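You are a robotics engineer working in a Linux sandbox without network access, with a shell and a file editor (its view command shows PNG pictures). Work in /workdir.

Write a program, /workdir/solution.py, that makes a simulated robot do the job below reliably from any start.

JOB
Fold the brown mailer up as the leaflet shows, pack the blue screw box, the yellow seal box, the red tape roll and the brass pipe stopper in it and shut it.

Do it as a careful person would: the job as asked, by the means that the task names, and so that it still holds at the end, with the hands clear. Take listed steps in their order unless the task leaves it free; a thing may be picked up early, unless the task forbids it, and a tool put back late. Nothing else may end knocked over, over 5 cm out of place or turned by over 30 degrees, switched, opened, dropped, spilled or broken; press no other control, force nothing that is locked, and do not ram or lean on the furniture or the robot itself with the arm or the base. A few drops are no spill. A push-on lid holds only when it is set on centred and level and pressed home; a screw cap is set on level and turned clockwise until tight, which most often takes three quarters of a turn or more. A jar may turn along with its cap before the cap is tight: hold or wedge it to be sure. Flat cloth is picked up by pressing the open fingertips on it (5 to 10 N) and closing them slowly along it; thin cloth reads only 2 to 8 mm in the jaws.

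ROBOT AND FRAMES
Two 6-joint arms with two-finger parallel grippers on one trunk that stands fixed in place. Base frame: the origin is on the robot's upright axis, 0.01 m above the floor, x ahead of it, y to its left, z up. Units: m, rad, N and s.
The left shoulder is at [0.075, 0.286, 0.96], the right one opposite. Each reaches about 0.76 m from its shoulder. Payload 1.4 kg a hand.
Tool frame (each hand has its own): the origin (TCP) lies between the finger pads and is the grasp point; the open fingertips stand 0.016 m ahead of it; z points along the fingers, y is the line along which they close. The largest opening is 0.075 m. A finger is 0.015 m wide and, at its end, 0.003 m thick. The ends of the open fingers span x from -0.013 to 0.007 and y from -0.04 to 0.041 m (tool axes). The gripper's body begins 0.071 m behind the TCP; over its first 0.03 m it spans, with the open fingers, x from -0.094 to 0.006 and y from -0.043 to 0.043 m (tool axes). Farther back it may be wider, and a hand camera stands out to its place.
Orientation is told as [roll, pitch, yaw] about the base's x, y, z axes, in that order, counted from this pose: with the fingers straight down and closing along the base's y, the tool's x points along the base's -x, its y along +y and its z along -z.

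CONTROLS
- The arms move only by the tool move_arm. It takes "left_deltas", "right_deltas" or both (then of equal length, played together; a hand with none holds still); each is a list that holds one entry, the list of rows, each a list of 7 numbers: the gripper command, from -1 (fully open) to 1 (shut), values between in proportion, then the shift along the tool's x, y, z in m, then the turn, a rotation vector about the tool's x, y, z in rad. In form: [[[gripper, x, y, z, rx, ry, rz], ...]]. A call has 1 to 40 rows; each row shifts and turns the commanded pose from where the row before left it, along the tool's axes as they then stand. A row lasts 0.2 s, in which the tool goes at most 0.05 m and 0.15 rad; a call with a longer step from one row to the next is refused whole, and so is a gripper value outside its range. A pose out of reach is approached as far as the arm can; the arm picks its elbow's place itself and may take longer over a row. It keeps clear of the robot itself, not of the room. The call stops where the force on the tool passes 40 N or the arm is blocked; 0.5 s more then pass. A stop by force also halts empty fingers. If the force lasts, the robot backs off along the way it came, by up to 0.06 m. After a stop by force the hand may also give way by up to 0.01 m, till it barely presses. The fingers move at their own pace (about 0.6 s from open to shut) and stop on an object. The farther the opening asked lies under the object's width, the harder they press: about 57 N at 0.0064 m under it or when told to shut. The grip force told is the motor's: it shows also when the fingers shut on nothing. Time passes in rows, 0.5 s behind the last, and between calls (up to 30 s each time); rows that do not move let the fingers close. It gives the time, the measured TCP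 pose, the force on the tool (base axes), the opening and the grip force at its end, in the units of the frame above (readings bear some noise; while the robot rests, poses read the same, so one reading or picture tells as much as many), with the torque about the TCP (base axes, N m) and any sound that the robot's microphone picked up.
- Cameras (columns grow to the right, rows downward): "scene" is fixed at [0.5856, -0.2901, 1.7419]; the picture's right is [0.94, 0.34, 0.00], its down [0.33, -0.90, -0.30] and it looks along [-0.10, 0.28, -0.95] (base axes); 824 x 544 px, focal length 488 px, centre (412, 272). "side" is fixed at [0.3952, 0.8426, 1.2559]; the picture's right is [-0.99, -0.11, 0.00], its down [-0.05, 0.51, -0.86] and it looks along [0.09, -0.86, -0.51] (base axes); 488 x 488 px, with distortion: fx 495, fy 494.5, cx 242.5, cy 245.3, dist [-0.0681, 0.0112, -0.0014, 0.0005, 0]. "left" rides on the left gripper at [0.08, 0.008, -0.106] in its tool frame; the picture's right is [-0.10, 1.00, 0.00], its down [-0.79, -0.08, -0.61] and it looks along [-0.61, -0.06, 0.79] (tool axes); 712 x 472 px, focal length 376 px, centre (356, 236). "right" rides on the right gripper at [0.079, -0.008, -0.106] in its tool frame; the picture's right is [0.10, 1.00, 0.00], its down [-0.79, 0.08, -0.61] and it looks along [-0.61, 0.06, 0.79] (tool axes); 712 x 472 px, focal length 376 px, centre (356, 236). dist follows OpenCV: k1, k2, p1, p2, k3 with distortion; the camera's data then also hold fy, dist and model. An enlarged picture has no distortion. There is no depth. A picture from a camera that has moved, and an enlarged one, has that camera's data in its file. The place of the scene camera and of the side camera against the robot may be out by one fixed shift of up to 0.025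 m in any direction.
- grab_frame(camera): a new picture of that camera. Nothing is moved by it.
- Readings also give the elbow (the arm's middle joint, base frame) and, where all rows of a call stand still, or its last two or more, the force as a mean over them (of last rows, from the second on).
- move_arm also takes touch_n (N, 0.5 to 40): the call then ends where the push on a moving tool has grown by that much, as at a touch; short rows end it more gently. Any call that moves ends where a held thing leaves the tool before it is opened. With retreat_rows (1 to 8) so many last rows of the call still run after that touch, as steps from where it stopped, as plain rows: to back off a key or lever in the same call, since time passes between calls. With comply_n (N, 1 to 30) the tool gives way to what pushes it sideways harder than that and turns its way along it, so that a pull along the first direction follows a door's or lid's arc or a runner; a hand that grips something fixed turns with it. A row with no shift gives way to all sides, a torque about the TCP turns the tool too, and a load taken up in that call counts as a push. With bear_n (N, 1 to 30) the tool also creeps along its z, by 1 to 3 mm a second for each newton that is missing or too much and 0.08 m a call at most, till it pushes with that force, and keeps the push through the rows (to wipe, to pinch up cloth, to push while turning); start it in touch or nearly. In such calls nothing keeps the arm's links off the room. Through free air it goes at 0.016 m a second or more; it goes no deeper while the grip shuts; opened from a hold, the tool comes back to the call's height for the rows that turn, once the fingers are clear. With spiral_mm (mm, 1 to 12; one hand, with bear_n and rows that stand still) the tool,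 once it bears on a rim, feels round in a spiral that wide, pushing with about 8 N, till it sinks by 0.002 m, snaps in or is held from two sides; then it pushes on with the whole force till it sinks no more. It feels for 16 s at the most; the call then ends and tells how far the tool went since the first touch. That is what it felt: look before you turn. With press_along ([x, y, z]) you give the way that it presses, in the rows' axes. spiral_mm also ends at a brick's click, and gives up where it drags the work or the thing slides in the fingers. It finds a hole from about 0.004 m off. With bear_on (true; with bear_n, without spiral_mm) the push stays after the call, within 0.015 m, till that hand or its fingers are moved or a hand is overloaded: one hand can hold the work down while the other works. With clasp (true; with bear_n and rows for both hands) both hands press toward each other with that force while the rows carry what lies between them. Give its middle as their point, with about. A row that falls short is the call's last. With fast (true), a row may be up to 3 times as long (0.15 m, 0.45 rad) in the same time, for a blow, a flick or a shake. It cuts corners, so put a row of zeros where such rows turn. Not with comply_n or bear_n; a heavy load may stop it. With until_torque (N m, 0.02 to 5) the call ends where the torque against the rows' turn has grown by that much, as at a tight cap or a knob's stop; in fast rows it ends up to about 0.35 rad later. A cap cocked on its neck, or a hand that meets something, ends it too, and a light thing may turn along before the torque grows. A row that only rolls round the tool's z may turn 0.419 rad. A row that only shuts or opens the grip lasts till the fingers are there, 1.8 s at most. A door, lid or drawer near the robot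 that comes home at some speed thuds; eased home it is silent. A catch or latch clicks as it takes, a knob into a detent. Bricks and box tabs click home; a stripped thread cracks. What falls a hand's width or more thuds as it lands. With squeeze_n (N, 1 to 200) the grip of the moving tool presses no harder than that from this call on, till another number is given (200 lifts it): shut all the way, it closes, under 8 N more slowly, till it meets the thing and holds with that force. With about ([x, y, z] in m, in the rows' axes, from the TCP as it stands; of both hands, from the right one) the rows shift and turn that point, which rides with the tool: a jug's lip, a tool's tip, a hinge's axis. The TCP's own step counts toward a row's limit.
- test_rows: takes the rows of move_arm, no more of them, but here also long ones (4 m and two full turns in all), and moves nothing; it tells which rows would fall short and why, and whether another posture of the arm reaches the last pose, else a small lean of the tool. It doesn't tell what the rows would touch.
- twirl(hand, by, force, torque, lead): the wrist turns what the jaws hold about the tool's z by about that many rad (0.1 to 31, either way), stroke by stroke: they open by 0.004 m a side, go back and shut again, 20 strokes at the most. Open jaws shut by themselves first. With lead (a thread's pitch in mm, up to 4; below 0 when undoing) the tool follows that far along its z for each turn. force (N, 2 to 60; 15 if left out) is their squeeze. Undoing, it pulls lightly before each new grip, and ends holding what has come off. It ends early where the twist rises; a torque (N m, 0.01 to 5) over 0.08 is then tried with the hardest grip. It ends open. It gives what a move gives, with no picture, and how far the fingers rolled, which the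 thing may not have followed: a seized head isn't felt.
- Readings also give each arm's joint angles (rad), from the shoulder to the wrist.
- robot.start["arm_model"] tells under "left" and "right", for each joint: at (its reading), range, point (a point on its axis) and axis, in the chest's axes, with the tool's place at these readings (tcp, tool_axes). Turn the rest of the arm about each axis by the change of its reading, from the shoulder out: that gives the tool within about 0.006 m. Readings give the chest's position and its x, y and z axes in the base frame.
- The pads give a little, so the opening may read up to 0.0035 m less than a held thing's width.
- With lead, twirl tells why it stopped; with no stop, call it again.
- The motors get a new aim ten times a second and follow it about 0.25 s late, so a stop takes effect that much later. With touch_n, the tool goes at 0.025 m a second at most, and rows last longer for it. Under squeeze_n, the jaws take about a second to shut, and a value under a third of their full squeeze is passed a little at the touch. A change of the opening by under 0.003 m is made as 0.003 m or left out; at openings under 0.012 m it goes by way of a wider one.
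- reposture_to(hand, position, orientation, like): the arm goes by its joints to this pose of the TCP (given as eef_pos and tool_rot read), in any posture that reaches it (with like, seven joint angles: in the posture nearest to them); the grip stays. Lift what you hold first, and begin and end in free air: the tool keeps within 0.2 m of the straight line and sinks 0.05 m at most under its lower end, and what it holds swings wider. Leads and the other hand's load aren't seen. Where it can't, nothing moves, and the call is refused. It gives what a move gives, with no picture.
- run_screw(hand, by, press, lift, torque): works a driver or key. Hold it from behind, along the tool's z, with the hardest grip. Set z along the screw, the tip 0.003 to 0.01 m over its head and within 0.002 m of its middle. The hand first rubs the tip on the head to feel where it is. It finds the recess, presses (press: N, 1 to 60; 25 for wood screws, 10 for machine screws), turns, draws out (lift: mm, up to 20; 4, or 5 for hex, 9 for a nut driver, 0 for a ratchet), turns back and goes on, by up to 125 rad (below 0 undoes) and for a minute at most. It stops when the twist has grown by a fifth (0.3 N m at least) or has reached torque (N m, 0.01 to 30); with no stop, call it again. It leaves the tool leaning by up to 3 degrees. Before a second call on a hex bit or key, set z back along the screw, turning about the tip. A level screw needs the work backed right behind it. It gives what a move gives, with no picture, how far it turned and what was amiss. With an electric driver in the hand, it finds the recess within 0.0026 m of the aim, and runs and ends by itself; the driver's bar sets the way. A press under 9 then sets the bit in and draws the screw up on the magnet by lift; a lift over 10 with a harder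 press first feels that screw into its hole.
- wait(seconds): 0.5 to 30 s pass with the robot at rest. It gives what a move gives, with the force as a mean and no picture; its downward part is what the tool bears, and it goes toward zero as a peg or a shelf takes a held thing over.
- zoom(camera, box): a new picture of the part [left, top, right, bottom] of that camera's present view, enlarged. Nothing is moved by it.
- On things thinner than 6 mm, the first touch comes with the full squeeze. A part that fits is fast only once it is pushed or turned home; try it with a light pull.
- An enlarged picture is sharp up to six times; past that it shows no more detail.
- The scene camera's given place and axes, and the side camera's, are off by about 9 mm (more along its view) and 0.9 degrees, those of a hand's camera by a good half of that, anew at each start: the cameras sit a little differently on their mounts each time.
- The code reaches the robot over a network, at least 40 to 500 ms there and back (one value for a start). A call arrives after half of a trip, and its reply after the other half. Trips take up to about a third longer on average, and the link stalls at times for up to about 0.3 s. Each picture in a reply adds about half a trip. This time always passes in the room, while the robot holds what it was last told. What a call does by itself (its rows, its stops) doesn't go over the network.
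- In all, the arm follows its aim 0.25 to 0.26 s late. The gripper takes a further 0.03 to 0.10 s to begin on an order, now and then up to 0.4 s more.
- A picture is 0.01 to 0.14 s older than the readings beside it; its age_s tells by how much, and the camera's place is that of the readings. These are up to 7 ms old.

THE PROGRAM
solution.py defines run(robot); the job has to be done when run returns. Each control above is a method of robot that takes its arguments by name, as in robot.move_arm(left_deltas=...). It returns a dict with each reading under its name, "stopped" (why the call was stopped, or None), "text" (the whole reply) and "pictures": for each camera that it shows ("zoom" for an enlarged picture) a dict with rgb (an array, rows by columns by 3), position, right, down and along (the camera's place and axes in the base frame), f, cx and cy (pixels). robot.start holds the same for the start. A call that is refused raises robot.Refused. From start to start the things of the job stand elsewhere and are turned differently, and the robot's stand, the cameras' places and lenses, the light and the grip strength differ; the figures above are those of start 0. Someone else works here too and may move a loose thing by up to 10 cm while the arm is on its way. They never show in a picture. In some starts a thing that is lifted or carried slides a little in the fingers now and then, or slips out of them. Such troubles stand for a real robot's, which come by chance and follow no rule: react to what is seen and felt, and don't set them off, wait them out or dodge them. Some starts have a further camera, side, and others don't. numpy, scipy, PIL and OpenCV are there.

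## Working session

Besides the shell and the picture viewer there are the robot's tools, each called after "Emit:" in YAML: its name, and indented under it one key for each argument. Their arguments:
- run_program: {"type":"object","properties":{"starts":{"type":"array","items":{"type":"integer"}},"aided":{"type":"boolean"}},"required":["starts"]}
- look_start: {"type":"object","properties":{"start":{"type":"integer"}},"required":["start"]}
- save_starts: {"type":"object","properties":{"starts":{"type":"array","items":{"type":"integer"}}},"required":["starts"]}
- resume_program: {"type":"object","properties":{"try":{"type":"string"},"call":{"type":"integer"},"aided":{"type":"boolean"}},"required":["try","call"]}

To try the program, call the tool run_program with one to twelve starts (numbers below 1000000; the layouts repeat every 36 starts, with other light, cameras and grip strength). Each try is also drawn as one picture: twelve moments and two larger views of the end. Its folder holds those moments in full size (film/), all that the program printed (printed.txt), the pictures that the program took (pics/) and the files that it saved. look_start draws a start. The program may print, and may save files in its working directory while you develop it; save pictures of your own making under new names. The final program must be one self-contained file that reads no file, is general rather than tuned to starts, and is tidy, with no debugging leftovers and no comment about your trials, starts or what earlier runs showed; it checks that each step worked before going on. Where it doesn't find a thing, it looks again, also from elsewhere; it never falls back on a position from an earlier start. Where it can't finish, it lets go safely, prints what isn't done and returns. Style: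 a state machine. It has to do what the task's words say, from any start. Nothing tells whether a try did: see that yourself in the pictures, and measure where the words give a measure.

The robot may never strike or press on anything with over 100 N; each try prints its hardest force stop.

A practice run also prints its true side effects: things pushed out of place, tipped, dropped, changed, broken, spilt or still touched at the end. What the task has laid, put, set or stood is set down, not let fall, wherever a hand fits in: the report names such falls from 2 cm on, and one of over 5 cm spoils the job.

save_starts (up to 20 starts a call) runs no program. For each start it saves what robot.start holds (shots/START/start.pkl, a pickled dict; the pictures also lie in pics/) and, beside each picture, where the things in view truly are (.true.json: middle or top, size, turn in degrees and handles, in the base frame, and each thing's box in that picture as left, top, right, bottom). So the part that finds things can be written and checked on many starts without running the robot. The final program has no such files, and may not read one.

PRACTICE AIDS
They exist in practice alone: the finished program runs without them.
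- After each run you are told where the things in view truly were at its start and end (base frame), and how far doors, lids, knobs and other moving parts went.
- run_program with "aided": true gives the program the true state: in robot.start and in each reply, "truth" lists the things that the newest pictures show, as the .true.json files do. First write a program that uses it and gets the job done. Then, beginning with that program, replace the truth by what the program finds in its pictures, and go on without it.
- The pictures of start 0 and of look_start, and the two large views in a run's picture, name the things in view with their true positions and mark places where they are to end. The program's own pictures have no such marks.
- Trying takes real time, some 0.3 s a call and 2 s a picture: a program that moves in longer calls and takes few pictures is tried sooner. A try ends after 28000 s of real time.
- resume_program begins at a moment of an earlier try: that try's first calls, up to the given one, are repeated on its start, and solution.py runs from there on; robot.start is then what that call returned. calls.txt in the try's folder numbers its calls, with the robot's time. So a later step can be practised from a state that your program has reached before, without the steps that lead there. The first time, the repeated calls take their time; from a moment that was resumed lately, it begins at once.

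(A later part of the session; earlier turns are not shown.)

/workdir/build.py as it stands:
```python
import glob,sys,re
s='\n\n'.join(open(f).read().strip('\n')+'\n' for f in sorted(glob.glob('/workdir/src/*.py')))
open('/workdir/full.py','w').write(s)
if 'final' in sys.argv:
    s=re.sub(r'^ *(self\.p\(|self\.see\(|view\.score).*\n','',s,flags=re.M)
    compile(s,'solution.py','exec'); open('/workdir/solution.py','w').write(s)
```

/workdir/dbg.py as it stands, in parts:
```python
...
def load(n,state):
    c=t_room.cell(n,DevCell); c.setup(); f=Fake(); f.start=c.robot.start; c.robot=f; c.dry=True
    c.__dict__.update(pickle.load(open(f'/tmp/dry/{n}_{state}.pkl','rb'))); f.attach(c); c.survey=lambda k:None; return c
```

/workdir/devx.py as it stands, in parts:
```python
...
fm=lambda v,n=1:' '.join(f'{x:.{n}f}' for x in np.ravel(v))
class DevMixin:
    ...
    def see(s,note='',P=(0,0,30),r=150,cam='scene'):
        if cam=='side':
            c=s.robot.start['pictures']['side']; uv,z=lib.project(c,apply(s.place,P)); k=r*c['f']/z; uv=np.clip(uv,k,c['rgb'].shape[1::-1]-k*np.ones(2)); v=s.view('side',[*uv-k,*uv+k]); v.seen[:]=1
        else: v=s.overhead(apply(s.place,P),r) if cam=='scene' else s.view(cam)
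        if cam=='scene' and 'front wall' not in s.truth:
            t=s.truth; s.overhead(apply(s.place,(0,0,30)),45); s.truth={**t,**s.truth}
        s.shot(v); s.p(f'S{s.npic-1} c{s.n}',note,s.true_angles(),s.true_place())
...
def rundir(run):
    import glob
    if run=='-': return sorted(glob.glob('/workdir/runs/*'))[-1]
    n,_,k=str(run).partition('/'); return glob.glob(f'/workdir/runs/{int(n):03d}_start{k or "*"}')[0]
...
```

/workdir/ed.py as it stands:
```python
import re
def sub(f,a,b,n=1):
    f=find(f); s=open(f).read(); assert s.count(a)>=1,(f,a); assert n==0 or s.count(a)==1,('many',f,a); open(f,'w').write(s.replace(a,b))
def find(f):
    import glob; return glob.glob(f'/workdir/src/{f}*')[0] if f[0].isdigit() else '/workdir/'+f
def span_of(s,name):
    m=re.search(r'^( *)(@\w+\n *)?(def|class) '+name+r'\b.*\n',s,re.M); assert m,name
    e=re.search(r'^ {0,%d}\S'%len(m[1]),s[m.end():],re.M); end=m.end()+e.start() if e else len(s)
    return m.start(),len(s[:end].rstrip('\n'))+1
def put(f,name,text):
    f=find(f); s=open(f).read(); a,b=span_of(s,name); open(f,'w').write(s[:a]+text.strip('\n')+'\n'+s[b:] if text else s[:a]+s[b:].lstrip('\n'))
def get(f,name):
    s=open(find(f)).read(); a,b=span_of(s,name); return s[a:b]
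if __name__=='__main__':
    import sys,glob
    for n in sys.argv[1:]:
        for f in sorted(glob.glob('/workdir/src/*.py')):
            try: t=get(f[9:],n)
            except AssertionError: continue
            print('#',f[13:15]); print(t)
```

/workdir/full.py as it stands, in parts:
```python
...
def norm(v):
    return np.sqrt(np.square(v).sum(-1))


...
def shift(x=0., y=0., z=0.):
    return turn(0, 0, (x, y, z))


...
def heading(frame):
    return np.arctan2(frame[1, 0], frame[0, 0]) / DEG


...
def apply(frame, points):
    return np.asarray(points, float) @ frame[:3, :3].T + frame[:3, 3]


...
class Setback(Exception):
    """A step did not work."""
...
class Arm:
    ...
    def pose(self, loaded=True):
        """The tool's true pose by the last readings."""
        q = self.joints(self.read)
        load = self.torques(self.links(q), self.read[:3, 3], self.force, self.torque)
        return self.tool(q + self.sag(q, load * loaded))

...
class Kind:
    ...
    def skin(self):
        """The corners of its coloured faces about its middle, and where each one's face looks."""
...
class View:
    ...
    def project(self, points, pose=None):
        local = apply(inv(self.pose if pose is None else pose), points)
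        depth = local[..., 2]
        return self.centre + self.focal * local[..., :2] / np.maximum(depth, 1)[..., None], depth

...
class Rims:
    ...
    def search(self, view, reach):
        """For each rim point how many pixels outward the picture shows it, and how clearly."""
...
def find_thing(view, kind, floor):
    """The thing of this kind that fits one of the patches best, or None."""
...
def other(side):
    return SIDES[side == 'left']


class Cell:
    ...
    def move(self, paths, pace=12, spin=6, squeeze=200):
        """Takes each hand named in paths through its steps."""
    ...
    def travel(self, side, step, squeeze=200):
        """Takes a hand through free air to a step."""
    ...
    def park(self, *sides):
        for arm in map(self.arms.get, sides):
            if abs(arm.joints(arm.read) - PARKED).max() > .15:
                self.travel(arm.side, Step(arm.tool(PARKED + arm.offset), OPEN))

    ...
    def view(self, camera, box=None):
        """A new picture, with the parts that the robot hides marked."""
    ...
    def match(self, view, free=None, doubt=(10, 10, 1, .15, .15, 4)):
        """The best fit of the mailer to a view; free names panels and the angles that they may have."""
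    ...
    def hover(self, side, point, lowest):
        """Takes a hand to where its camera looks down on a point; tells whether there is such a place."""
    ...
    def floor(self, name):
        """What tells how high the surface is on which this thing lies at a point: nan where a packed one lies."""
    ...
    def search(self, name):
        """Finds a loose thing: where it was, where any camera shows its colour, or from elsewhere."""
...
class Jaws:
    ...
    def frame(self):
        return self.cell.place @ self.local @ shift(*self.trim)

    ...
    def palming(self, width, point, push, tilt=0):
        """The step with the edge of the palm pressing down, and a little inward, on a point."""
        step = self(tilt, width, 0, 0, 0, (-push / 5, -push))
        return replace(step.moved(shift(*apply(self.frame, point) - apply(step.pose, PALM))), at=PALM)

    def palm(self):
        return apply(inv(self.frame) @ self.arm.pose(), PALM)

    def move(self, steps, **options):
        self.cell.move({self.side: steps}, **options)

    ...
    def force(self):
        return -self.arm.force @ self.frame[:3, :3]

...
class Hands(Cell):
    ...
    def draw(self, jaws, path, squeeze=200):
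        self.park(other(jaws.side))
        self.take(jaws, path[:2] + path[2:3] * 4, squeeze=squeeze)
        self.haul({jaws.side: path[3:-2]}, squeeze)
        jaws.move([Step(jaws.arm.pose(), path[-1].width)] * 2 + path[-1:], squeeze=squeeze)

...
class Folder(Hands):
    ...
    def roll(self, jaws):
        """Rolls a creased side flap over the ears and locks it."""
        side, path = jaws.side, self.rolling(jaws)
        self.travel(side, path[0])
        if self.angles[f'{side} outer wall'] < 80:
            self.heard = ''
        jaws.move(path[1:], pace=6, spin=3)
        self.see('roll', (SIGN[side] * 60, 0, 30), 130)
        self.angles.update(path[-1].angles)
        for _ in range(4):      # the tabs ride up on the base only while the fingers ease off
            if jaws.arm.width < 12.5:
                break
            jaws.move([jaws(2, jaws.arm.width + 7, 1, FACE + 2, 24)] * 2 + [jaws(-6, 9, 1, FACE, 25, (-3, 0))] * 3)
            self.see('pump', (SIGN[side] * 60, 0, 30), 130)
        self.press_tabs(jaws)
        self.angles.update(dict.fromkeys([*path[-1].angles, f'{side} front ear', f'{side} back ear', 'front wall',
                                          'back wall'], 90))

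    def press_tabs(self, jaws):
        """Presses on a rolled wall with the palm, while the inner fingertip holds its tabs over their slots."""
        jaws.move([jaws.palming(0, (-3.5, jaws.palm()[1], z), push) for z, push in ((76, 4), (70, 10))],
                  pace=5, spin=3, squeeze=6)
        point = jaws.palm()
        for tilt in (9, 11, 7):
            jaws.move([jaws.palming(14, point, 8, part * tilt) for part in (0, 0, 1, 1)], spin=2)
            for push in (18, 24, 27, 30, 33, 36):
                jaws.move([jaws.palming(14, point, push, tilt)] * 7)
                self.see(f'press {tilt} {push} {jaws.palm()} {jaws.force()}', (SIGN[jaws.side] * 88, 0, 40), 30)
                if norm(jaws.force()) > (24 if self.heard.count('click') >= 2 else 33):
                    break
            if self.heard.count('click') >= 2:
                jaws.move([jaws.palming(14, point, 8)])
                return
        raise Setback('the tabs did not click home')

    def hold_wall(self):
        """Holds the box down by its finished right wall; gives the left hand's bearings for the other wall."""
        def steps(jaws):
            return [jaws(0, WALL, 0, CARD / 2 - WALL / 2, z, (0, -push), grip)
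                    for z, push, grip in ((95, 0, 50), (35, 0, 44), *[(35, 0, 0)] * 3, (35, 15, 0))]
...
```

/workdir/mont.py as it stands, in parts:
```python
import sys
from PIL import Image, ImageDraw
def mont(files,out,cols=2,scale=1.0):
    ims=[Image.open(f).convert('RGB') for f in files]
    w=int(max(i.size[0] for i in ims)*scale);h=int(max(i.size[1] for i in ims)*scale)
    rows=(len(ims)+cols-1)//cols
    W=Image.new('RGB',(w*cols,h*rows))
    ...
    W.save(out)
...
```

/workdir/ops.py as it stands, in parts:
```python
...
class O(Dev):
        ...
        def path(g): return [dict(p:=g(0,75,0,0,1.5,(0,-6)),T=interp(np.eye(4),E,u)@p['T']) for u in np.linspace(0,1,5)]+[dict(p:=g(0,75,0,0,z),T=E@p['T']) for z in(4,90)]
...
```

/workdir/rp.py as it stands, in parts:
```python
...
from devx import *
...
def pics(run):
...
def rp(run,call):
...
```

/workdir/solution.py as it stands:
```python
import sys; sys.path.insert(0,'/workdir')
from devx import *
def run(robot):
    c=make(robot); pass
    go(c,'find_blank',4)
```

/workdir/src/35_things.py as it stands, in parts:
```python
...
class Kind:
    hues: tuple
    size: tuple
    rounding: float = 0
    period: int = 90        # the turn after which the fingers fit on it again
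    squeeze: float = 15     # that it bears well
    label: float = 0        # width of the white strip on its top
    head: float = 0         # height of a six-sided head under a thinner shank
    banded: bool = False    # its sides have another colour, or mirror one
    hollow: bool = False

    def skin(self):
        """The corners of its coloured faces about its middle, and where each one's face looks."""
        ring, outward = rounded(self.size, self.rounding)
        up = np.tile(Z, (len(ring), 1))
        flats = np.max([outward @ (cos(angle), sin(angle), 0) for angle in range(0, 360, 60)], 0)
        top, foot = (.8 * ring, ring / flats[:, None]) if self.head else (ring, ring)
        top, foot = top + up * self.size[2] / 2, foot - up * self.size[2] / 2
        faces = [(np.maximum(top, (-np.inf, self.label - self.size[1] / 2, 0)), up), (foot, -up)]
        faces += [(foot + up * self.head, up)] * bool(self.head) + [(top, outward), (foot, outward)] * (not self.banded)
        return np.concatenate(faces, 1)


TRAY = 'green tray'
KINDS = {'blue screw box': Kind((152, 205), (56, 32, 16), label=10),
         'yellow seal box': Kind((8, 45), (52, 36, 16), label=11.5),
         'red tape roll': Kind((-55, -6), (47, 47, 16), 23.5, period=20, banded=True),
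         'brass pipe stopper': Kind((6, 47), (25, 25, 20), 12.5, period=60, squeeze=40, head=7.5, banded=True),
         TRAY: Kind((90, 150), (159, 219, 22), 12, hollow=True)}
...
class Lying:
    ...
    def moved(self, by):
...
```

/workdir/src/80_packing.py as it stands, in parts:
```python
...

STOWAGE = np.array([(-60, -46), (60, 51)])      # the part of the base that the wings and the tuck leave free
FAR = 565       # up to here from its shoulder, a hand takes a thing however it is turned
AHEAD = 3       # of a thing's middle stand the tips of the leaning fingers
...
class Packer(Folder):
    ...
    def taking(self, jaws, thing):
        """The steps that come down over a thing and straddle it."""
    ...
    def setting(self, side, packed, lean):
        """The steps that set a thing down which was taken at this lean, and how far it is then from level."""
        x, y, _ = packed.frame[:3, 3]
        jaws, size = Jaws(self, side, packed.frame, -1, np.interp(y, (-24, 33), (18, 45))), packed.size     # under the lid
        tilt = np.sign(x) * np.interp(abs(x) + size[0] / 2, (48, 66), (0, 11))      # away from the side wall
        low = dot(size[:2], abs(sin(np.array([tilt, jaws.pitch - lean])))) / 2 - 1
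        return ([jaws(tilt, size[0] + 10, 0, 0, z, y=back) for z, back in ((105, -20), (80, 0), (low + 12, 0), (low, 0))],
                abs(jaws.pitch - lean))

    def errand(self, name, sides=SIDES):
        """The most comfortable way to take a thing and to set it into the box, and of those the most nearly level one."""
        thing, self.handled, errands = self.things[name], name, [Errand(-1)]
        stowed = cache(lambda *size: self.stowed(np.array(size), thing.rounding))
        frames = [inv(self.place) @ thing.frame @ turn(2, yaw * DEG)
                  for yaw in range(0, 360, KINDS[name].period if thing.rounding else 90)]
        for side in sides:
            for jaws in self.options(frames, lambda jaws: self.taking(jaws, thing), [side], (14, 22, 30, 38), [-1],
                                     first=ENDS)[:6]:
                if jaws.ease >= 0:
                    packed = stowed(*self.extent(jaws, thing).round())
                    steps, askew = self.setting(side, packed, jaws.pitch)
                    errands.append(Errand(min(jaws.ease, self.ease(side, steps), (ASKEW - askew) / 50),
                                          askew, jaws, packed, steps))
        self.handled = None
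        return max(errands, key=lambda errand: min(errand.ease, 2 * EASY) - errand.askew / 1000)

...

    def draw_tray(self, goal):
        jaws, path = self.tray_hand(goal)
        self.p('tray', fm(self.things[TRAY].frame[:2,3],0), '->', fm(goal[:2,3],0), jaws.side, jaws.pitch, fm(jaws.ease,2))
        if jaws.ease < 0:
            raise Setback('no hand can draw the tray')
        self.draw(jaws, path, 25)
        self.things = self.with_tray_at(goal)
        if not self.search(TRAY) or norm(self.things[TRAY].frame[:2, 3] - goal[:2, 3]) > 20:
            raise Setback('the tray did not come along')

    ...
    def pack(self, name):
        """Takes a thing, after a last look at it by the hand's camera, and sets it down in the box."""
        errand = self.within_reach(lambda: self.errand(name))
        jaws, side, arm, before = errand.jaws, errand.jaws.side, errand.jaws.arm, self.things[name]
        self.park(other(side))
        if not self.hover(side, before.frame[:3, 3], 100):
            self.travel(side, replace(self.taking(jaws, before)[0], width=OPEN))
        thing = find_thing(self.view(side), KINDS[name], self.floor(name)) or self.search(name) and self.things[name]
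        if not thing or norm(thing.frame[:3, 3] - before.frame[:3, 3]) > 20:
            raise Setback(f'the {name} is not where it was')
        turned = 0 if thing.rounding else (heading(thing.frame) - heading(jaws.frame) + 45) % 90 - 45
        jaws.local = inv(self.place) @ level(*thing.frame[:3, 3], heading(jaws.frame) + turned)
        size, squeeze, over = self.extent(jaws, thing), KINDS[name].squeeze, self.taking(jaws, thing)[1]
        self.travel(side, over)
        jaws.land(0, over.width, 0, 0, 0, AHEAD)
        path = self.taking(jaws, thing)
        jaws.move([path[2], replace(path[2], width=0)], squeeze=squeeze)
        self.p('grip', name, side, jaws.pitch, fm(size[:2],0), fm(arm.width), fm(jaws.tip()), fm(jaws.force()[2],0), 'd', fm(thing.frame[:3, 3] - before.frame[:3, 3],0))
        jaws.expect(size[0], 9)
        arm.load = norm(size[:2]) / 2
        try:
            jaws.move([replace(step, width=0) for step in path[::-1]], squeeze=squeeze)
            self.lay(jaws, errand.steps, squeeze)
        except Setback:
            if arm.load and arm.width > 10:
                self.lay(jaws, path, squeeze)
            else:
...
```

```bash
cd /workdir && python3 tr.py 104/23 r 385 387; python3 tr.py 104/23 r 399 400; ./sl 104_start24 pack_goods 16 200; python3 mont.py 2 .8 runs/104_start23/r62.png runs/104_start24/r86.png runs/104_start24/r88.png runs/104_start24/r79.png
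```

```text
386 r F -1 1 -1 w 24.2 tip 306.6 195.1 54.8 z 0.01 -0.02 -1.00 q 7 61 49 66 89 73 dq 0 0 0 0 0 0
387 r F -0 0 12 w 0.0 tip 299.3 204.3 18.9 z -0.04 0.02 -1.00 q 7 62 56 55 87 73 dq 0 1 1 0 2 0
399 r F 1 -2 -0 w 24.0 tip 258.3 168.7 60.4 z 0.00 -0.00 -1.00 q 14 54 60 59 89 79 dq 0 0 -1 1 -0 0
400 r F 2 -0 14 w 0.0 tip 251.6 177.2 18.3 z -0.03 0.02 -1.00 q 14 58 64 51 88 79 dq 0 1 0 0 1 -0
== 493 pack_goods
V72 c494 0.77/265 d 0 -0 -0 -0 | liw86 lwt93
grip blue screw box left 22 32 56 31.6 5.2 3.3 2.6 -2 d 1 -1 0
S73 c506 set [-44.  23.   0.] 18 liw86 lwt93 @3 8 -1 y1 t0
V74 c508 0.80/273 d -0 -0 0 0 | liw86 lwt93
grip yellow seal box left 38 36 52 35.4 3.6 2.4 3.5 -1 d 3 -2 0
S75 c520 set [42. 25.  0.] 3 riw97 rwt82 @3 9 -1 y0 t0
V76 c522 0.80/273 d -1 0 -0 0 | liw86 lwt93
grip red tape roll left 30 47 47 47.3 4.2 2.3 1.3 -4 d -0 -2 0
S77 c534 set [  0.  -22.5   0. ] 11 liw86 lwt93 riw97 rwt82 @4 8 -1 y0 t0
V78 c536 0.79/269 d -0 -0 0 0 | liw86 lwt93
grip brass pipe stopper left 30 25 25 27.8 1.1 -0.5 2.1 -4 d 3 -0 0
S79 c548 set [-47.5 -26.3   0. ] 12 liw86 lwt93 @4 8 -1 y0 t0
== 548 return_tray
tray 530 81 -> 668 58 left 30 0.52
== 557 fold_right_wing
```

View /workdir/pics/m.png

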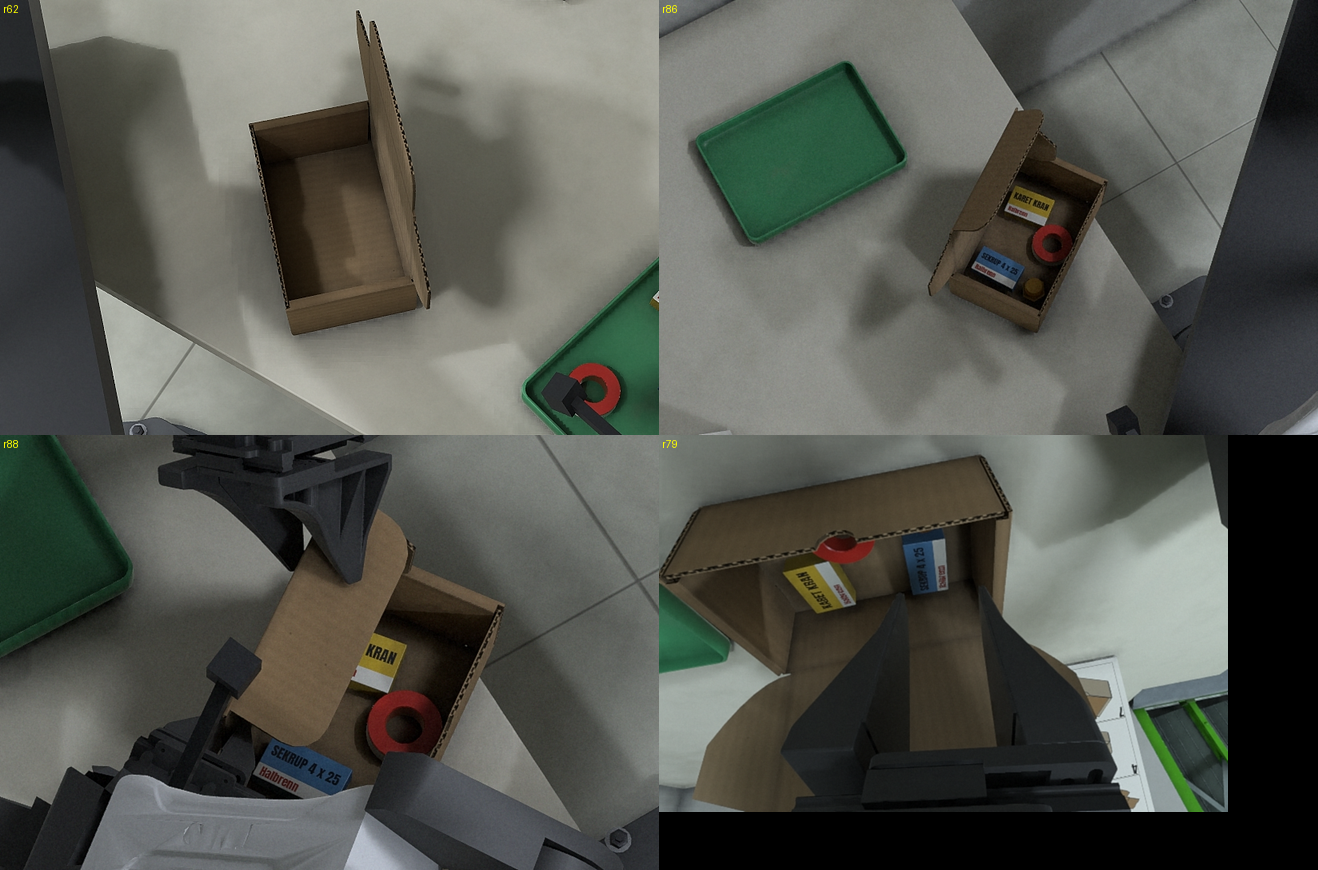

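```bash
cd /workdir && cat > /tmp/gd.py <<'E'
import sys,glob,re,numpy as np
for d in sorted(sum([glob.glob(f'/workdir/runs/{r}_*') for r in sys.argv[1:]],[])):
    L=open(d+'/log.txt').read().split('\n'); plan=[]; out=d[-2:]+':'; first={}; stages={}
    for l in L:
        if not l.startswith('S'): continue
        G={m[1]:np.array([float(m[2]),float(m[3])]) for m in re.finditer(r'(\w+):(-?\d+) (-?\d+) ',l)}
        if m:=re.search(r' set \[ *(\S+) +(\S+)',l):
            new=[k for k in G if k not in first]
            for k in new: first[k]=G[k]; e=G[k]-[float(m[1]),float(m[2])]; out+=f' {k[:2]}{e[0]:+.0f}{e[1]:+.0f}'
        elif len(first)==4 and (w:=l.split()[2]) in('sweep','tuck','V','home'):
            ks=[k for k in G if k in first]
            if ks: e=np.mean([G[k]-first[k] for k in ks],0); out+=f' |{w[0]}{e[0]:+.0f}{e[1]:+.0f}'
    print(out)
E
python3 /tmp/gd.py 096 104
```

```text
72: bl+3-11 ye+2+3 re+2+2 br+2-8 |s+0+0 |t-0-0 |s-0+1 |V+0+0 |h-1+0
74: bl+0-2 ye-2-4 re-2-6 br-0+1 |s-1+1 |t-1+1 |s-1+3 |V-1+2 |h-2+2
78: bl+0+3 ye-1+3 re-1+0 br+2+1 |s+2+1 |t+1+0 |s+2+0 |V+1+0 |h+0-2
79:
80:
81: bl-2+3 ye-1+0 re+0+2 br+2-4 |s+1-0 |t+0+0 |s+1+0 |V+1-0 |h+1-1
82:
83: bl-1-4 ye-1-3 re-1-2
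13: bl+2-3 ye+3-2 re+2-4 br+2-3 |s+2+0 |t+2+1 |s+2+0 |V+2+1 |h+1-1
14: bl+2-3 ye+1+1 re+0+0 br+2-1 |s+4+0 |t+4+1 |s+4+0 |V+4+0 |h+3-2
15: bl-1-6 ye-2-1 re-3+2 br-2+3 |s+2+0 |t+3+0 |s+3+1 |V+2+1 |h+2+0
18: bl+2-5 ye-2-1 re-2-0 br-0-2 |s+1+0 |t+1+0 |s+1+0 |V+1+1 |h+1+0
19: bl+0-8 ye+1-7 re-1+2 br-0-1 |s+3+0 |t+3+2 |s+2+2 |V+2+1 |h+2+2
22: bl+0-4 ye-1-3 re-0-4 br-0+0 |s+0-0 |t+1-1 |s+0-0 |V+1-0 |h+0-1
23:
24: bl+0-6 ye+0-8 re-0-2 br-0-5 |s+3+0 |t+3+0 |s+2-0 |V+3-0 |h+2-1 |h+2-2 |h+2-2 |h+2-2
82: bl-1-6 ye+0-4 re-2-6 br-0+1 |s-2+1 |t-2+2 |s-1+2 |V-2+2 |h-3+2
```

```bash
cd /workdir && grep -h 'grip brass' runs/104_*/log.txt | cut -c24-; cat > /tmp/t8.py <<'E'
import sys; sys.path.insert(0,'/workdir')
from rp import *
import re
name='brass pipe stopper'
for run in sys.argv[1:]:
    d=rundir(run); L=open(d+'/log.txt').read().split('\n'); P=pics(run)
    for i,l in enumerate(L):
        if l.startswith('grip brass'):
            m=[re.match(r'V(\d+) c(\d+)',x) for x in L[:i] if x.startswith('V')][-1]; T=pickle.load(open(d+f'/r{m[1]}.pkl','rb'))['truth']
            for k in [k for k in sorted(P) if k>int(m[2])][:2]:
                c,v=rp(run,k); l=find_thing(v,KINDS[name],c.floor(name))
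                print(run,k,'S' if v.pose[2,3]>1300 else 'h',f'{v.score:.2f}',l and fm([(heading(l.frame)-T[name]['yaw']+30)%60-30,*l.frame[:2,3],l.rounding],0),end=' | ')
E
python3 /tmp/t8.py 104/24 104/82 104/22 104/13
```

```text
 left 30 25 25 27.8 -0.8 3.3 3.8 0 d 1 1 0
 right 30 25 25 27.7 -0.7 1.3 2.4 -0 d 0 -2 0
 left 30 25 25 27.5 0.8 -0.3 3.3 0 d 0 -1 0
 right 22 25 25 27.8 0.2 4.1 1.7 0 d -1 -4 0
 left 30 25 25 27.5 2.5 0.8 3.2 -0 d -1 -0 0
 right 30 25 25 27.7 -0.4 2.5 3.2 0 d 2 -3 0
 left 30 25 25 27.8 1.1 -0.5 2.1 -4 d 3 -0 0
 left 30 25 25 27.7 3.7 1.5 2.6 -3 d -2 1 0
104/24 537 S 0.96 -0 547 160 12 | 104/24 539 h 0.90 -1 550 160 12 | 104/82 389 S 0.96 4 490 -28 12 | 104/82 391 h 0.89 -5 488 -27 12 | 104/22 414 S 0.95 3 448 -148 12 | 104/22 416 h 0.86 4 450 -151 12 | 104/13 421 S 0.93 2 555 47 12 | 104/13 423 h 0.90 1 556 48 12 | 
```

```bash
cd /workdir && cat > /tmp/t9.py <<'E'
import sys; sys.path.insert(0,'/workdir')
from rp import *
name='brass pipe stopper'; K=KINDS[name]; P=K.skin()[0]; print(P[28:35]); out=[]
for run,k in (('104/24',537),('104/24',539),('104/13',421)):
    c,v=rp(run,k); l=find_thing(v,K,c.floor(name)); im=v.rgb.copy()
    uv,z=v.project(l.frame[:3,3]+8*Z); r=25*v.focal[0]/z
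    im=cv2.resize(cv2.getRectSubPix(im,(int(2*r),int(2*r)),tuple(map(float,uv))),(300,300),interpolation=cv2.INTER_CUBIC)
    for p in v.project(apply(l.frame,np.r_[P[56:]+10*Z,[(x,0,7) for x in range(20)]]))[0]: cv2.circle(im,tuple(np.int32((p-uv)/r*150+150)),2,(255,0,255))
    out.append(im)
cv2.imwrite('pics/m.png',np.hstack(out)[...,::-1])
E
python3 /tmp/t9.py
```

```text
[[ 12.5   0.  -10. ]
 [ 12.5   3.4 -10. ]
 [ 12.5   7.2 -10. ]
 [  9.2   9.2 -10. ]
 [  6.3  10.8 -10. ]
 [  3.4  12.5 -10. ]
 [  0.   14.4 -10. ]]
```

View /workdir/pics/m.png

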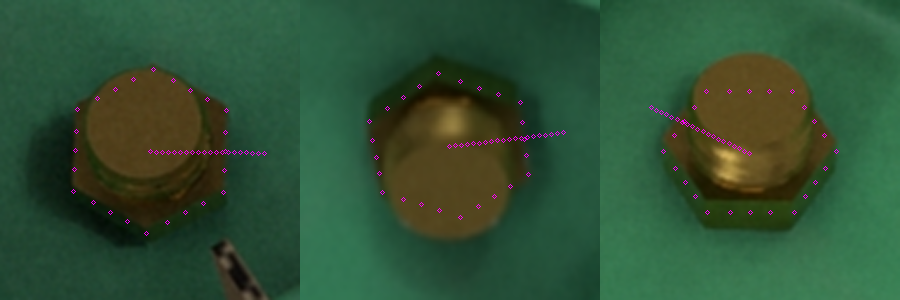

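```bash
cd /workdir; python3 - <<'E'
from ed import *
sub('35',"for angle in range(0, 360, 60)]","for angle in range(30, 360, 60)]")
s=open('src/35_things.py').read()
s=s.replace("for angle in range(30, 360, 60)]","for angle in range(0, 360, 60)]")
s=s.replace("    period: int = 90        # the turn after which the fingers fit on it again\n","    grips: range = range(0, 360, 90)        # the directions in which the fingers hold it best\n")
s=s.replace("period=20","grips=range(0, 360, 20)").replace("period=60","grips=range(30, 360, 60)")
open('src/35_things.py','w').write(s)
sub('80',"for yaw in range(0, 360, KINDS[name].period if thing.rounding else 90)]","for yaw in (KINDS[name] if thing.rounding else Kind).grips]")
sub('80',"np.array([(-60, -46), (60, 51)])","np.array([(-59, -42), (58, 50)])")
sub('80',"0, 0, z, y=back) for z, back in ((105, -20), (80, 0), (low + 12, 0), (low, 0))],\n                abs(jaws.pitch - lean))",
 "0, 0, z, y=AHEAD - back)\n                 for z, back in ((105, 23), (80, 3), (low + 12, 0), (low, 0))], abs(jaws.pitch - lean))")
sub('80','''        self.draw(jaws, path, 25)
''','''        off = (self.last_look(jaws.side, TRAY, 200, path[0]).frame - self.things[TRAY].frame)[:2, 3]
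        self.p(' off', off)
        self.draw(jaws, [step.moved(shift(*off)) for step in path], 25)
''')
sub('80','''    def draw_tray(self, goal):''','''    def last_look(self, side, name, height, over):
        """A thing as the hand that is to take it sees it from this height, or else from its step over the thing."""
        before = self.things[name]
        self.park(other(side))
        if not self.hover(side, before.frame[:3, 3], height):
            self.travel(side, replace(over, width=OPEN))
        thing = find_thing(self.view(side), KINDS[name], self.floor(name)) or self.search(name) and self.things[name]
        if not thing or norm(thing.frame[:3, 3] - before.frame[:3, 3]) > 25:
            raise Setback(f'the {name} is not where it was')
        return thing

    def draw_tray(self, goal):''')
s=open('src/80_packing.py').read()
a=s.index("        self.park(other(side))\n        if not self.hover(side, before.frame[:3, 3], 100)"); b=s.index("        turned = 0 if")
s=s[:a]+"        thing = self.last_look(side, name, 100, self.taking(jaws, self.things[name])[0])\n"+s[b:]
s=s.replace("jaws, side, arm, before = errand.jaws, errand.jaws.side, errand.jaws.arm, self.things[name]","jaws, side, arm = errand.jaws, errand.jaws.side, errand.jaws.arm")
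s=s.replace("fm(thing.frame[:3, 3] - before.frame[:3, 3],0))\n        jaws.expect","fm(thing.frame[:3, 3] - self.things[name].frame[:3, 3],0))\n        jaws.expect")
s=s.replace('''"""Takes a thing, after a last look at it by the hand's camera, and sets it down in the box."""''','''"""Takes a thing and sets it down in the box."""''')
s=s.replace("        off = (self.last_look(jaws.side, TRAY, 200, path[0]).frame - self.things[TRAY].frame)[:2, 3]","        before = self.things[TRAY].frame\n        off = (self.last_look(jaws.side, TRAY, 200, path[0]).frame - before)[:2, 3]")
open('src/80_packing.py','w').write(s)
put('70','press_tabs','''    def press_tabs(self, jaws):
        """Presses on a rolled wall with the palm, at first while the inner fingertip holds its tabs over their slots."""
        def clicked():
            return self.heard.count('click') >= 2

        def press(width, tilt, most, done):
            jaws.move([jaws.palming(width, point, 8, part * tilt) for part in (0, 0, 1, 1)], spin=2)
            for push in (18, 24, 27, 30, 33, 36):
                jaws.move([jaws.palming(width, point, push, tilt)] * 7)
                self.see(f'press {tilt} {push} {jaws.palm()} {jaws.force()}', (SIGN[jaws.side] * 88, 0, 40), 30)
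                if norm(jaws.force()) > most or done():
                    break
            return clicked()
        jaws.move([jaws.palming(0, (-3.5, jaws.palm()[1], z), push) for z, push in ((76, 4), (70, 10))],
                  pace=5, spin=3, squeeze=6)
        point = jaws.palm()
        if not any(press(14, tilt, 31, clicked) for tilt in (10, 12, 8, 14)):
            raise Setback('the tabs did not click home')
        press(32, 1, 27, bool)
        jaws.move([jaws.palming(32, point, 8)])
''')
E
grep -n "lambda.*land\|land=" dry.py plan36.py; ./rs 104/14 $(grep -oP '== \K\d+(?= lock_right)' runs/104_start14/log.txt) lock_right_wall 1 bring_tray; cat solution.py
```

```text
dry.py:13:        Jaws.land=lambda j,t,w,f,x,z=FACE:j.move([j(t,w,f,x,z)]); Jaws.expect=lambda *a:None; DevCell.save=lambda s:None; DevCell.see=lambda *a,**k:None
import sys; sys.path.insert(0,'/workdir')
from devx import *
def run(robot):
    c=make(robot,'104/14',249); pass
    go(c,'lock_right_wall',1,'bring_tray')
```

```bash
cd /workdir && python3 - <<'E'
from ed import *
sub('70','''        def clicked():
            return self.heard.count('click') >= 2

        def press(width, tilt, most, done):''','''        def press(width, tilt, most, clicks=np.inf):''')
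sub('70',"most or done():","most or self.heard.count('click') >= clicks:")
sub('70',"            return clicked()","            return self.heard.count('click') >= clicks")
sub('70',"31, clicked)","31, clicks=2)")
sub('70',"press(32, 1, 27, bool)","press(32, 1, 27)")
E
sed -i 's/Jaws.land=lambda j,t,w,f,x,z=FACE:j.move(\[j(t,w,f,x,z)\])/Jaws.land=lambda j,t,w,f,x,z=FACE,y=0:j.move([j(t,w,f,x,z,y=y)])/' dry.py; python3 build.py; cat dry.py plan36.py | cut -c1-220
```

```text
"""offline run of solution.py with a perfect arm and no vision"""
import sys,os; sys.path.insert(0,'/workdir'); os.makedirs('/tmp/dry',exist_ok=True); os.chdir('/tmp/dry')
from devx import *
def rec(c,v,free=None):
    for n in free or (): c.angles.setdefault(n,28)
    return True
class Fake:
    dry=True
    class Refused(Exception): pass
    def attach(s,c):
        s.c=c; s.T={h:a.order.copy() for h,a in c.arms.items()}; s.w={h:a.width for h,a in c.arms.items()}; s.t=0
        c.log=sys.stdout; c.verbose='v' in sys.argv
        Jaws.land=lambda j,t,w,f,x,z=FACE,y=0:j.move([j(t,w,f,x,z,y=y)]); Jaws.expect=lambda *a:None; DevCell.save=lambda s:None; DevCell.see=lambda *a,**k:None
        DevCell.recognise=rec; DevCell.view=lambda *a:None; DevCell.search=lambda c,n:c.park(*SIDES) or True; full.find_thing=lambda v,k,f:next(t for n,t in c.things.items() if KINDS[n] is k); DevCell.seat_lid=lambda c:c
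        def mv(c,paths,**k):
            DevMixin.move(c,paths,**k)
            for h,p in paths.items(): c.arms[h].read=c.arms[h].tool(c.arms[h].aim([replace(p[-1],force=np.zeros(3))])[1][0])
        DevCell.move=mv
    def wait(s,**k): return s.move_arm()
    def move_arm(s,**k):
        r=dict(text='',stopped=None); s.c.heard+='click click'
        for h in SIDES:
            for row in k.get(h+'_deltas',[[]])[0]:
                assert norm(np.array(row[1:4]))<=.05 and norm(np.array(row[4:]))<=.15,row
                s.T[h]=s.T[h]@from_vector(np.array(row[1:])/np.repeat([.001,DEG],3)); s.w[h]=max(2.3,(1-row[0])*37.5)
            r.update({h+'_eef_pos':s.T[h][:3,3]/1000,h+'_tool_rot':Rotation.from_matrix(s.T[h][:3,:3]*[-1,1,-1]).as_euler('xyz'),h+'_ft_force':[0,0,6.],h+'_wrist_torque':[0,0,0.],h+'_width':s.w[h]/1000,h+'_grasp_force':0
        return r
import time
if __name__=='__main__': import solution; t=time.time(); f=Fake(); solution.run(f); print('dry ok',f.c.n,round(time.time()-t))
"""offline feasibility of the whole job: plan36.py "starts" [first state] [last state] [v]"""
import sys; sys.path.insert(0,'/workdir')
from dry import *
import t_room,io,traceback
from multiprocessing import Pool
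ROOMS=pickle.load(open('/workdir/rooms.pkl','rb'))
def one(n):
    t=time.time(); c=t_room.cell(n,DevCell); c.setup(); f=Fake(); f.start=c.robot.start; c.robot=f; c.dry=True
    T=t_room.truth(n); tray,c.leaflet,pts=ROOMS[n]; c.things={TRAY:tray}; c.lean=unit(pts.mean(0)-c.place[:3,3])/2; c.table=fence(np.r_[apply(c.place,EDGE_POINT),tray.outline(),pts])
    for k in GOODS: c.things[k]=Lying(level(*np.array(T[k]['centre'][:2])*1000,c.height+2.6,T[k]['yaw']),np.array(KINDS[k].size,float),KINDS[k].rounding)
    r=np.random.default_rng(n+int(os.environ.get('SEED',0)))
    for a in c.arms.values(): a.offset=r.normal(0,1.8,6).clip(-4,4)*DEG
    first=sys.argv[2] if len(sys.argv)>2 else 'centre_blank'; last=sys.argv[3] if len(sys.argv)>3 else ''
    if first!='centre_blank':
        try: c.__dict__.update(pickle.load(open(f'/tmp/dry/{n}_{first}.pkl','rb')))
        except FileNotFoundError: return f'{n}: no state'
    f.attach(c); c.log=io.StringIO(); c.survey=lambda k:None; state=getattr(c,first); res='ok'
    try:
        while state:
            pickle.dump({k:v for k,v in c.__dict__.items() if k not in('robot','log','survey')},open(f'/tmp/dry/{n}_{state.__name__}.pkl','wb'))
            if state.__name__==last: break
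            c.p('==',state.__name__); state=state()
    except Setback as e: res=f'FAIL {state.__name__}/{[x.name for x in traceback.extract_tb(e.__traceback__)][2:]}: {e}'
    L=c.log.getvalue(); open(f'/tmp/dry/{n}.log','w').write(L)
    if 'v' in sys.argv: print(L)
    out=[]
    for l in L.split('\n'):
        w=l.split()
        if l.startswith('=='): st=''.join(x[0] for x in w[1].split('_'))
        if l.startswith('bring') and w[1:4]!=w[5:8]: out.append(st+':'+','.join(w[5:8]))
        if l.startswith('tray'): out.append('T'+','.join(w[4:7])[:-3])
    return f'{n}: {res} {time.time()-t:.0f}s '+' '.join(out)
if __name__=='__main__':
    with Pool(2) as p:
        for r in p.imap(one,eval(sys.argv[1])): print(r,flush=True)
```

Emit:
resume_program:
  try: "104_start14"
  call: 249
  aided: true

```text
start 14: the program ran to its end; ended at 946 s after 103 calls; force stops 0; side effects: none; picture: runs/105_start14/film.png
truly, at the start (base frame, m): brown mailer middle [0.319, 0.146, 0.748], turned -68.0 degrees; blue screw box middle [0.603, -0.211, 0.758], turned -155.0 degrees; brown mailer inside top [0.322, 0.147, 0.749], turned -68.0 degrees; yellow seal box middle [0.682, -0.241, 0.758], turned -155.0 degrees; red tape roll middle [0.639, -0.127, 0.758], turned -159.0 degrees; brass pipe stopper middle [0.567, -0.146, 0.76], turned -159.0 degrees; brown mailer front wall middle [0.237, 0.112, 0.748], turned to 0.0 degrees (shut 90.0, open 0.0); brown mailer back wall middle [0.401, 0.18, 0.748], turned to -0.0 degrees (shut 90.0, open 0.0); brown mailer right outer wall middle [0.367, 0.029, 0.748], turned to -0.0 degrees (shut 90.0, open 0.0); brown mailer left outer wall middle [0.271, 0.262, 0.748], turned to -0.0 degrees (shut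 90.0, open 0.0); brown mailer right front ear middle [0.282, 0.006, 0.748], turned to -0.0 degrees (shut 90.0, open 0.0); brown mailer left front ear middle [0.194, 0.219, 0.748], turned to -0.0 degrees (shut 90.0, open 0.0); brown mailer right back ear middle [0.444, 0.073, 0.748], turned to 0.0 degrees (shut 90.0, open 0.0); brown mailer left back ear middle [0.356, 0.286, 0.748], turned to 0.0 degrees (shut 90.0, open 0.0); brown mailer right wall top middle [0.381, -0.004, 0.748], turned to 0.0 degrees (shut 90.0, open 0.0); brown mailer left wall top middle [0.257, 0.295, 0.748], turned to 0.0 degrees (shut 90.0, open 0.0)
truly, at the end (base frame, m): brown mailer middle [0.434, 0.091, 0.748], turned -85.0 degrees; blue screw box middle [0.603, -0.211, 0.758], turned -155.0 degrees; brown mailer inside top [0.438, 0.092, 0.749], turned -85.0 degrees; yellow seal box middle [0.682, -0.241, 0.758], turned -155.0 degrees; red tape roll middle [0.639, -0.127, 0.758], turned -159.0 degrees; brass pipe stopper middle [0.567, -0.146, 0.76], turned -159.0 degrees; brown mailer left wall top middle [0.426, 0.181, 0.813], turned to 87.1 degrees (shut 90.0, open 0.0); brown mailer right wall top middle [0.442, 0.001, 0.813], turned to 85.8 degrees (shut 90.0, open 0.0); brown mailer left inner wall middle [0.426, 0.177, 0.781], turned to 92.3 degrees (shut 90.0, open 0.0); brown mailer left outer wall middle [0.426, 0.184, 0.781], turned to 89.6 degrees (shut 90.0, open 0.0); brown mailer left lid wing middle [0.482, 0.202, 0.868], turned to 0.1 degrees (shut 90.0, open 0.0); brown mailer right lid wing middle [0.501, -0.009, 0.868], turned to 0.5 degrees (shut 90.0, open 0.0); brown mailer left front ear middle [0.394, 0.178, 0.779], turned to 89.5 degrees (shut 90.0,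 open 0.0); brown mailer left back ear middle [0.458, 0.184, 0.779], turned to 89.5 degrees (shut 90.0, open 0.0); brown mailer right inner wall middle [0.442, 0.005, 0.781], turned to 93.5 degrees (shut 90.0, open 0.0); brown mailer right outer wall middle [0.442, -0.002, 0.781], turned to 89.6 degrees (shut 90.0, open 0.0)
truly, parts that move: brown mailer front wall turns from 90 (shut) to 0 (open) degrees: 0 at the start, 0 to 147.3 on the way, 88.3 at the end; brown mailer back wall turns from 90 (shut) to 0 (open) degrees: -0 at the start, -0.2 to 89 on the way, 89 at the end; brown mailer right outer wall turns from 90 (shut) to 0 (open) degrees: -0 at the start, -0.1 to 90.5 on the way, 89.6 at the end; brown mailer left outer wall turns from 90 (shut) to 0 (open) degrees: -0 at the start, -0 to 90.5 on the way, 89.6 at the end; brown mailer right front ear turns from 90 (shut) to 0 (open) degrees: -0 at the start, -25.7 to 159.5 on the way, 89.5 at the end; brown mailer left front ear turns from 90 (shut) to 0 (open) degrees: -0 at the start, -25.7 to 160 on the way, 89.5 at the end; brown mailer right back ear turns from 90 (shut) to 0 (open) degrees: 0 at the start, 0 to 165 on the way, 89.5 at the end; brown mailer left back ear turns from 90 (shut) to 0 (open) degrees: 0 at the start, 0 to 162.8 on the way, 89.5 at the end
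The mailer is folded, packed and shut.
```

```bash
cd /workdir && grep -E 'roll|pump|press|click|!!' runs/105_start14/log.txt | sed 's/  */ /g' | cut -c1-130
```

```text
S3 c268 roll lfe95 riw124 rwt52 @10 7 -3 y-1 t0
S4 c273 press 10 18 [-15. -68.4 68.4] [ -1.4 0.2 -21.1] lfe95 riw110 rwt69 @7 7 -3 y-1 t0
 c274 heard click, click
S5 c276 press 10 24 [-17. -68.1 67.4] [ -1.3 2. -25.2] lfe95 riw98 rwt82 @7 7 -3 y-1 t0
S6 c280 press 1 18 [-16.1 -70.4 67.7] [ 0.2 -0.2 -18.1] lfe95 riw96 rwt84 @7 7 -3 y-1 t0
S7 c283 press 1 24 [-17.5 -71.1 67.3] [ -0.1 0.3 -25. ] lfe95 riw93 rwt88 @7 7 -3 y-1 t0
S8 c286 press 1 27 [-16.1 -70.6 66.1] [ -0.8 -0.2 -26.4] lfe95 riw93 rwt88 @7 7 -3 y-1 t0
S9 c289 press 1 30 [-17.1 -71.6 64.7] [ 0.4 -0.8 -28.3] lfe95 riw92 rwt88 @7 7 -3 y-1 t0
S12 c313 roll liw124 lwt53 riw93 rwt87 @13 9 -2 y-1 t0
S13 c319 press 10 18 [-10.2 67.8 69.7] [ -1.3 1.2 -12.3] liw118 lwt62 riw93 rwt87 @14 12 -2 y-1 t0
S14 c322 press 10 24 [-11.7 66.5 70.1] [ -0.2 4.9 -14. ] liw114 lwt66 riw93 rwt87 @14 12 -2 y-1 t0
S15 c325 press 10 27 [-10.8 67.8 68.9] [ 0.1 3.6 -16.8] liw110 lwt70 riw93 rwt87 @14 12 -2 y-1 t0
 c326 heard click, click
S16 c328 press 10 30 [-10.8 68. 67.9] [ -1.2 3.5 -20.1] liw100 lwt80 riw93 rwt87 @14 12 -2 y-1 t0
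S17 c332 press 1 18 [-8.9 74.3 68. ] [ 1.3 0.7 -7.8] liw99 lwt80 riw93 rwt87 @14 12 -2 y-1 t0
S18 c335 press 1 24 [-9.9 73.2 68.5] [ 1. 2.6 -14.7] liw99 lwt81 riw93 rwt87 @14 12 -2 y-1 t0
S19 c338 press 1 27 [-10.6 73.6 67.7] [ 1.5 1.9 -18.6] liw96 lwt84 riw93 rwt87 @14 12 -2 y-1 t0
S20 c341 press 1 30 [-10.9 73.3 67.2] [ 0.1 1.8 -23.2] liw92 lwt88 riw93 rwt87 @14 12 -2 y-1 t0
S21 c344 press 1 33 [-10.8 73.3 67.1] [ 0.1 3.4 -23.8] liw92 lwt88 riw93 rwt87 @14 12 -2 y-1 t0
S22 c347 press 1 36 [-10.6 73.1 66.9] [ -0.7 4.8 -25.4] liw92 lwt88 riw93 rwt87 @14 12 -2 y-1 t0
```

```bash
cd /workdir && python3 - <<'E'
from ed import *
sub('70',"press(32, 1, 27)","press(36, 5, 26)")
sub('70',"palming(32, point, 8)","palming(36, point, 8)")
E
./rs 104/23 365 bring_tray 2 ; (for s in 200 300; do SEED=$s OMP_NUM_THREADS=1 python3 plan36.py "range(36)"; done > /tmp/plan.txt 2>&1 &) ; sleep 5
```

```text
(no output)
```

Emit:
resume_program:
  try: "104_start23"
  call: 365
  aided: true

```text
start 23: the program ran to its end; ended at 1650 s after 168 calls; force stops 0; side effects: none; picture: runs/106_start23/film.png
truly, at the start (base frame, m): brown mailer middle [0.334, 0.185, 0.744], turned -73.0 degrees; blue screw box middle [0.65, -0.122, 0.755], turned -59.0 degrees; brown mailer inside top [0.337, 0.186, 0.746], turned -73.0 degrees; yellow seal box middle [0.672, -0.04, 0.755], turned -59.0 degrees; red tape roll middle [0.563, -0.095, 0.755], turned -63.0 degrees; brass pipe stopper middle [0.59, -0.164, 0.757], turned -63.0 degrees; brown mailer back wall middle [0.419, 0.211, 0.744], turned to -0.0 degrees (shut 90.0, open 0.0); brown mailer front wall middle [0.249, 0.159, 0.744], turned to 0.0 degrees (shut 90.0, open 0.0); brown mailer left outer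 wall middle [0.297, 0.305, 0.744], turned to -0.0 degrees (shut 90.0, open 0.0); brown mailer left back ear middle [0.384, 0.32, 0.744], turned to 0.0 degrees (shut 90.0, open 0.0); brown mailer right outer wall middle [0.37, 0.064, 0.744], turned to -0.0 degrees (shut 90.0, open 0.0); brown mailer left front ear middle [0.216, 0.269, 0.744], turned to -0.0 degrees (shut 90.0, open 0.0); brown mailer right back ear middle [0.451, 0.1, 0.744], turned to 0.0 degrees (shut 90.0, open 0.0); brown mailer left wall top middle [0.287, 0.34, 0.744], turned to 0.0 degrees (shut 90.0, open 0.0); brown mailer right front ear middle [0.283, 0.049, 0.744], turned to -0.0 degrees (shut 90.0, open 0.0); brown mailer lid middle [0.503, 0.236, 0.744], turned to -0.0 degrees (shut 90.0, open 0.0)
truly, at the end (base frame, m): brown mailer middle [0.368, 0.064, 0.744], turned -96.0 degrees; blue screw box middle [0.401, 0.095, 0.754], turned -95.0 degrees; brown mailer inside top [0.372, 0.064, 0.746], turned -96.0 degrees; yellow seal box middle [0.383, 0.02, 0.754], turned -5.0 degrees; red tape roll middle [0.354, 0.104, 0.754], turned -43.0 degrees; brass pipe stopper middle [0.337, 0.021, 0.756], turned -65.0 degrees; brown mailer left front ear middle [0.345, 0.157, 0.776], turned to 89.5 degrees (shut 90.0, open 0.0); brown mailer left wall top middle [0.376, 0.154, 0.809], turned to 92.8 degrees (shut 90.0, open 0.0); brown mailer left outer wall middle [0.377, 0.157, 0.777], turned to 89.6 degrees (shut 90.0, open 0.0); brown mailer left inner wall middle [0.376, 0.15, 0.777], turned to 86.6 degrees (shut 90.0, open 0.0); brown mailer left lid wing middle [0.376, 0.14, 0.784], turned to 103.2 degrees (shut 90.0, open 0.0); brown mailer left back ear middle [0.407, 0.151, 0.775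], turned to 89.5 degrees (shut 90.0, open 0.0); brown mailer front wall middle [0.311, 0.07, 0.777], turned to 89.2 degrees (shut 90.0, open 0.0); brown mailer tuck flap middle [0.314, 0.069, 0.776], turned to 88.4 degrees (shut 90.0, open 0.0); brown mailer right wall top middle [0.359, -0.026, 0.809], turned to 92.0 degrees (shut 90.0, open 0.0); brown mailer lid middle [0.368, 0.064, 0.807], turned to 91.3 degrees (shut 90.0, open 0.0)
truly, parts that move: brown mailer back wall turns from 90 (shut) to 0 (open) degrees: -0 at the start, -0.2 to 91.2 on the way, 91.2 at the end; brown mailer front wall turns from 90 (shut) to 0 (open) degrees: 0 at the start, 0 to 147.1 on the way, 89.2 at the end; brown mailer left outer wall turns from 90 (shut) to 0 (open) degrees: -0 at the start, -0 to 90.4 on the way, 89.6 at the end; brown mailer left back ear turns from 90 (shut) to 0 (open) degrees: 0 at the start, 0 to 158.2 on the way, 89.5 at the end; brown mailer right outer wall turns from 90 (shut) to 0 (open) degrees: -0 at the start, -0.1 to 90.4 on the way, 89.6 at the end; brown mailer left front ear turns from 90 (shut) to 0 (open) degrees: -0 at the start, -25.1 to 159.4 on the way, 89.5 at the end; brown mailer right back ear turns from 90 (shut) to 0 (open) degrees: 0 at the start, 0 to 164 on the way, 89.5 at the end; brown mailer left wall top turns from 90 (shut) to 0 (open) degrees: 0 at the start, -3 to 94 on the way, 92.8 at the end
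The mailer is folded, packed and shut.
```

```bash
cd /workdir && grep -E 'tray|off|grip|!!|home|STOP' runs/106_start23/log.txt | sed 's/  */ /g' | cut -c1-200; python3 /tmp/gd.py 106
```

```text
== 365 bring_tray
tray 613 -124 -> 513 -92 right 0 0.38
 off [16.3 3.8]
grip blue screw box right 38 56 32 55.4 0.6 1.1 4.8 -0 d 6 -0 0
grip yellow seal box left 38 36 52 35.0 6.2 3.8 2.7 -0 d 2 -2 0
grip red tape roll right 22 47 47 47.3 -1.8 1.7 3.1 -0 d 5 -2 0
grip brass pipe stopper right 22 25 25 24.0 -1.4 4.8 3.7 -1 d 4 -3 0
== 450 return_tray
tray 528 -90 -> 613 -124 right 0 0.38
 off [ 9.5 -1.5]
 c518 STOP stopped in row 12 (right hand): the held thing left the tool; the commanded pose is now the measured one
S22 c530 home [ 0.5 0.1 -1.7] [ 1.1 1.1 -16.9] llw103 lwt93 l91 riw87 rlw102 rwt92 tf88 @-18 10 -2 y2 t0 blue:-34 30 10/1/0 yellow:42 20 10/1/0 red:-38 -18 10/-37/0 brass:46 -26 12/31/0
23: bl-2-4 ye+3-6 re-0-4 br-0-4 |s+0+1 |t+1+1 |s+0+1 |V+0+2 |h-1+1
```

```bash
cd /workdir; grep -c ': ok' /tmp/plan.txt; grep -v ': ok' /tmp/plan.txt | cut -c1-250; ps aux | grep plan36 | wc -l; ls runs | tail -3; rm -rf src_v13; cp -r src src_v13
```

```text
72
1
104_start82
105_start14
106_start23
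```

```bash
cd /workdir && ./fr 5
```

```text
(no output)
```

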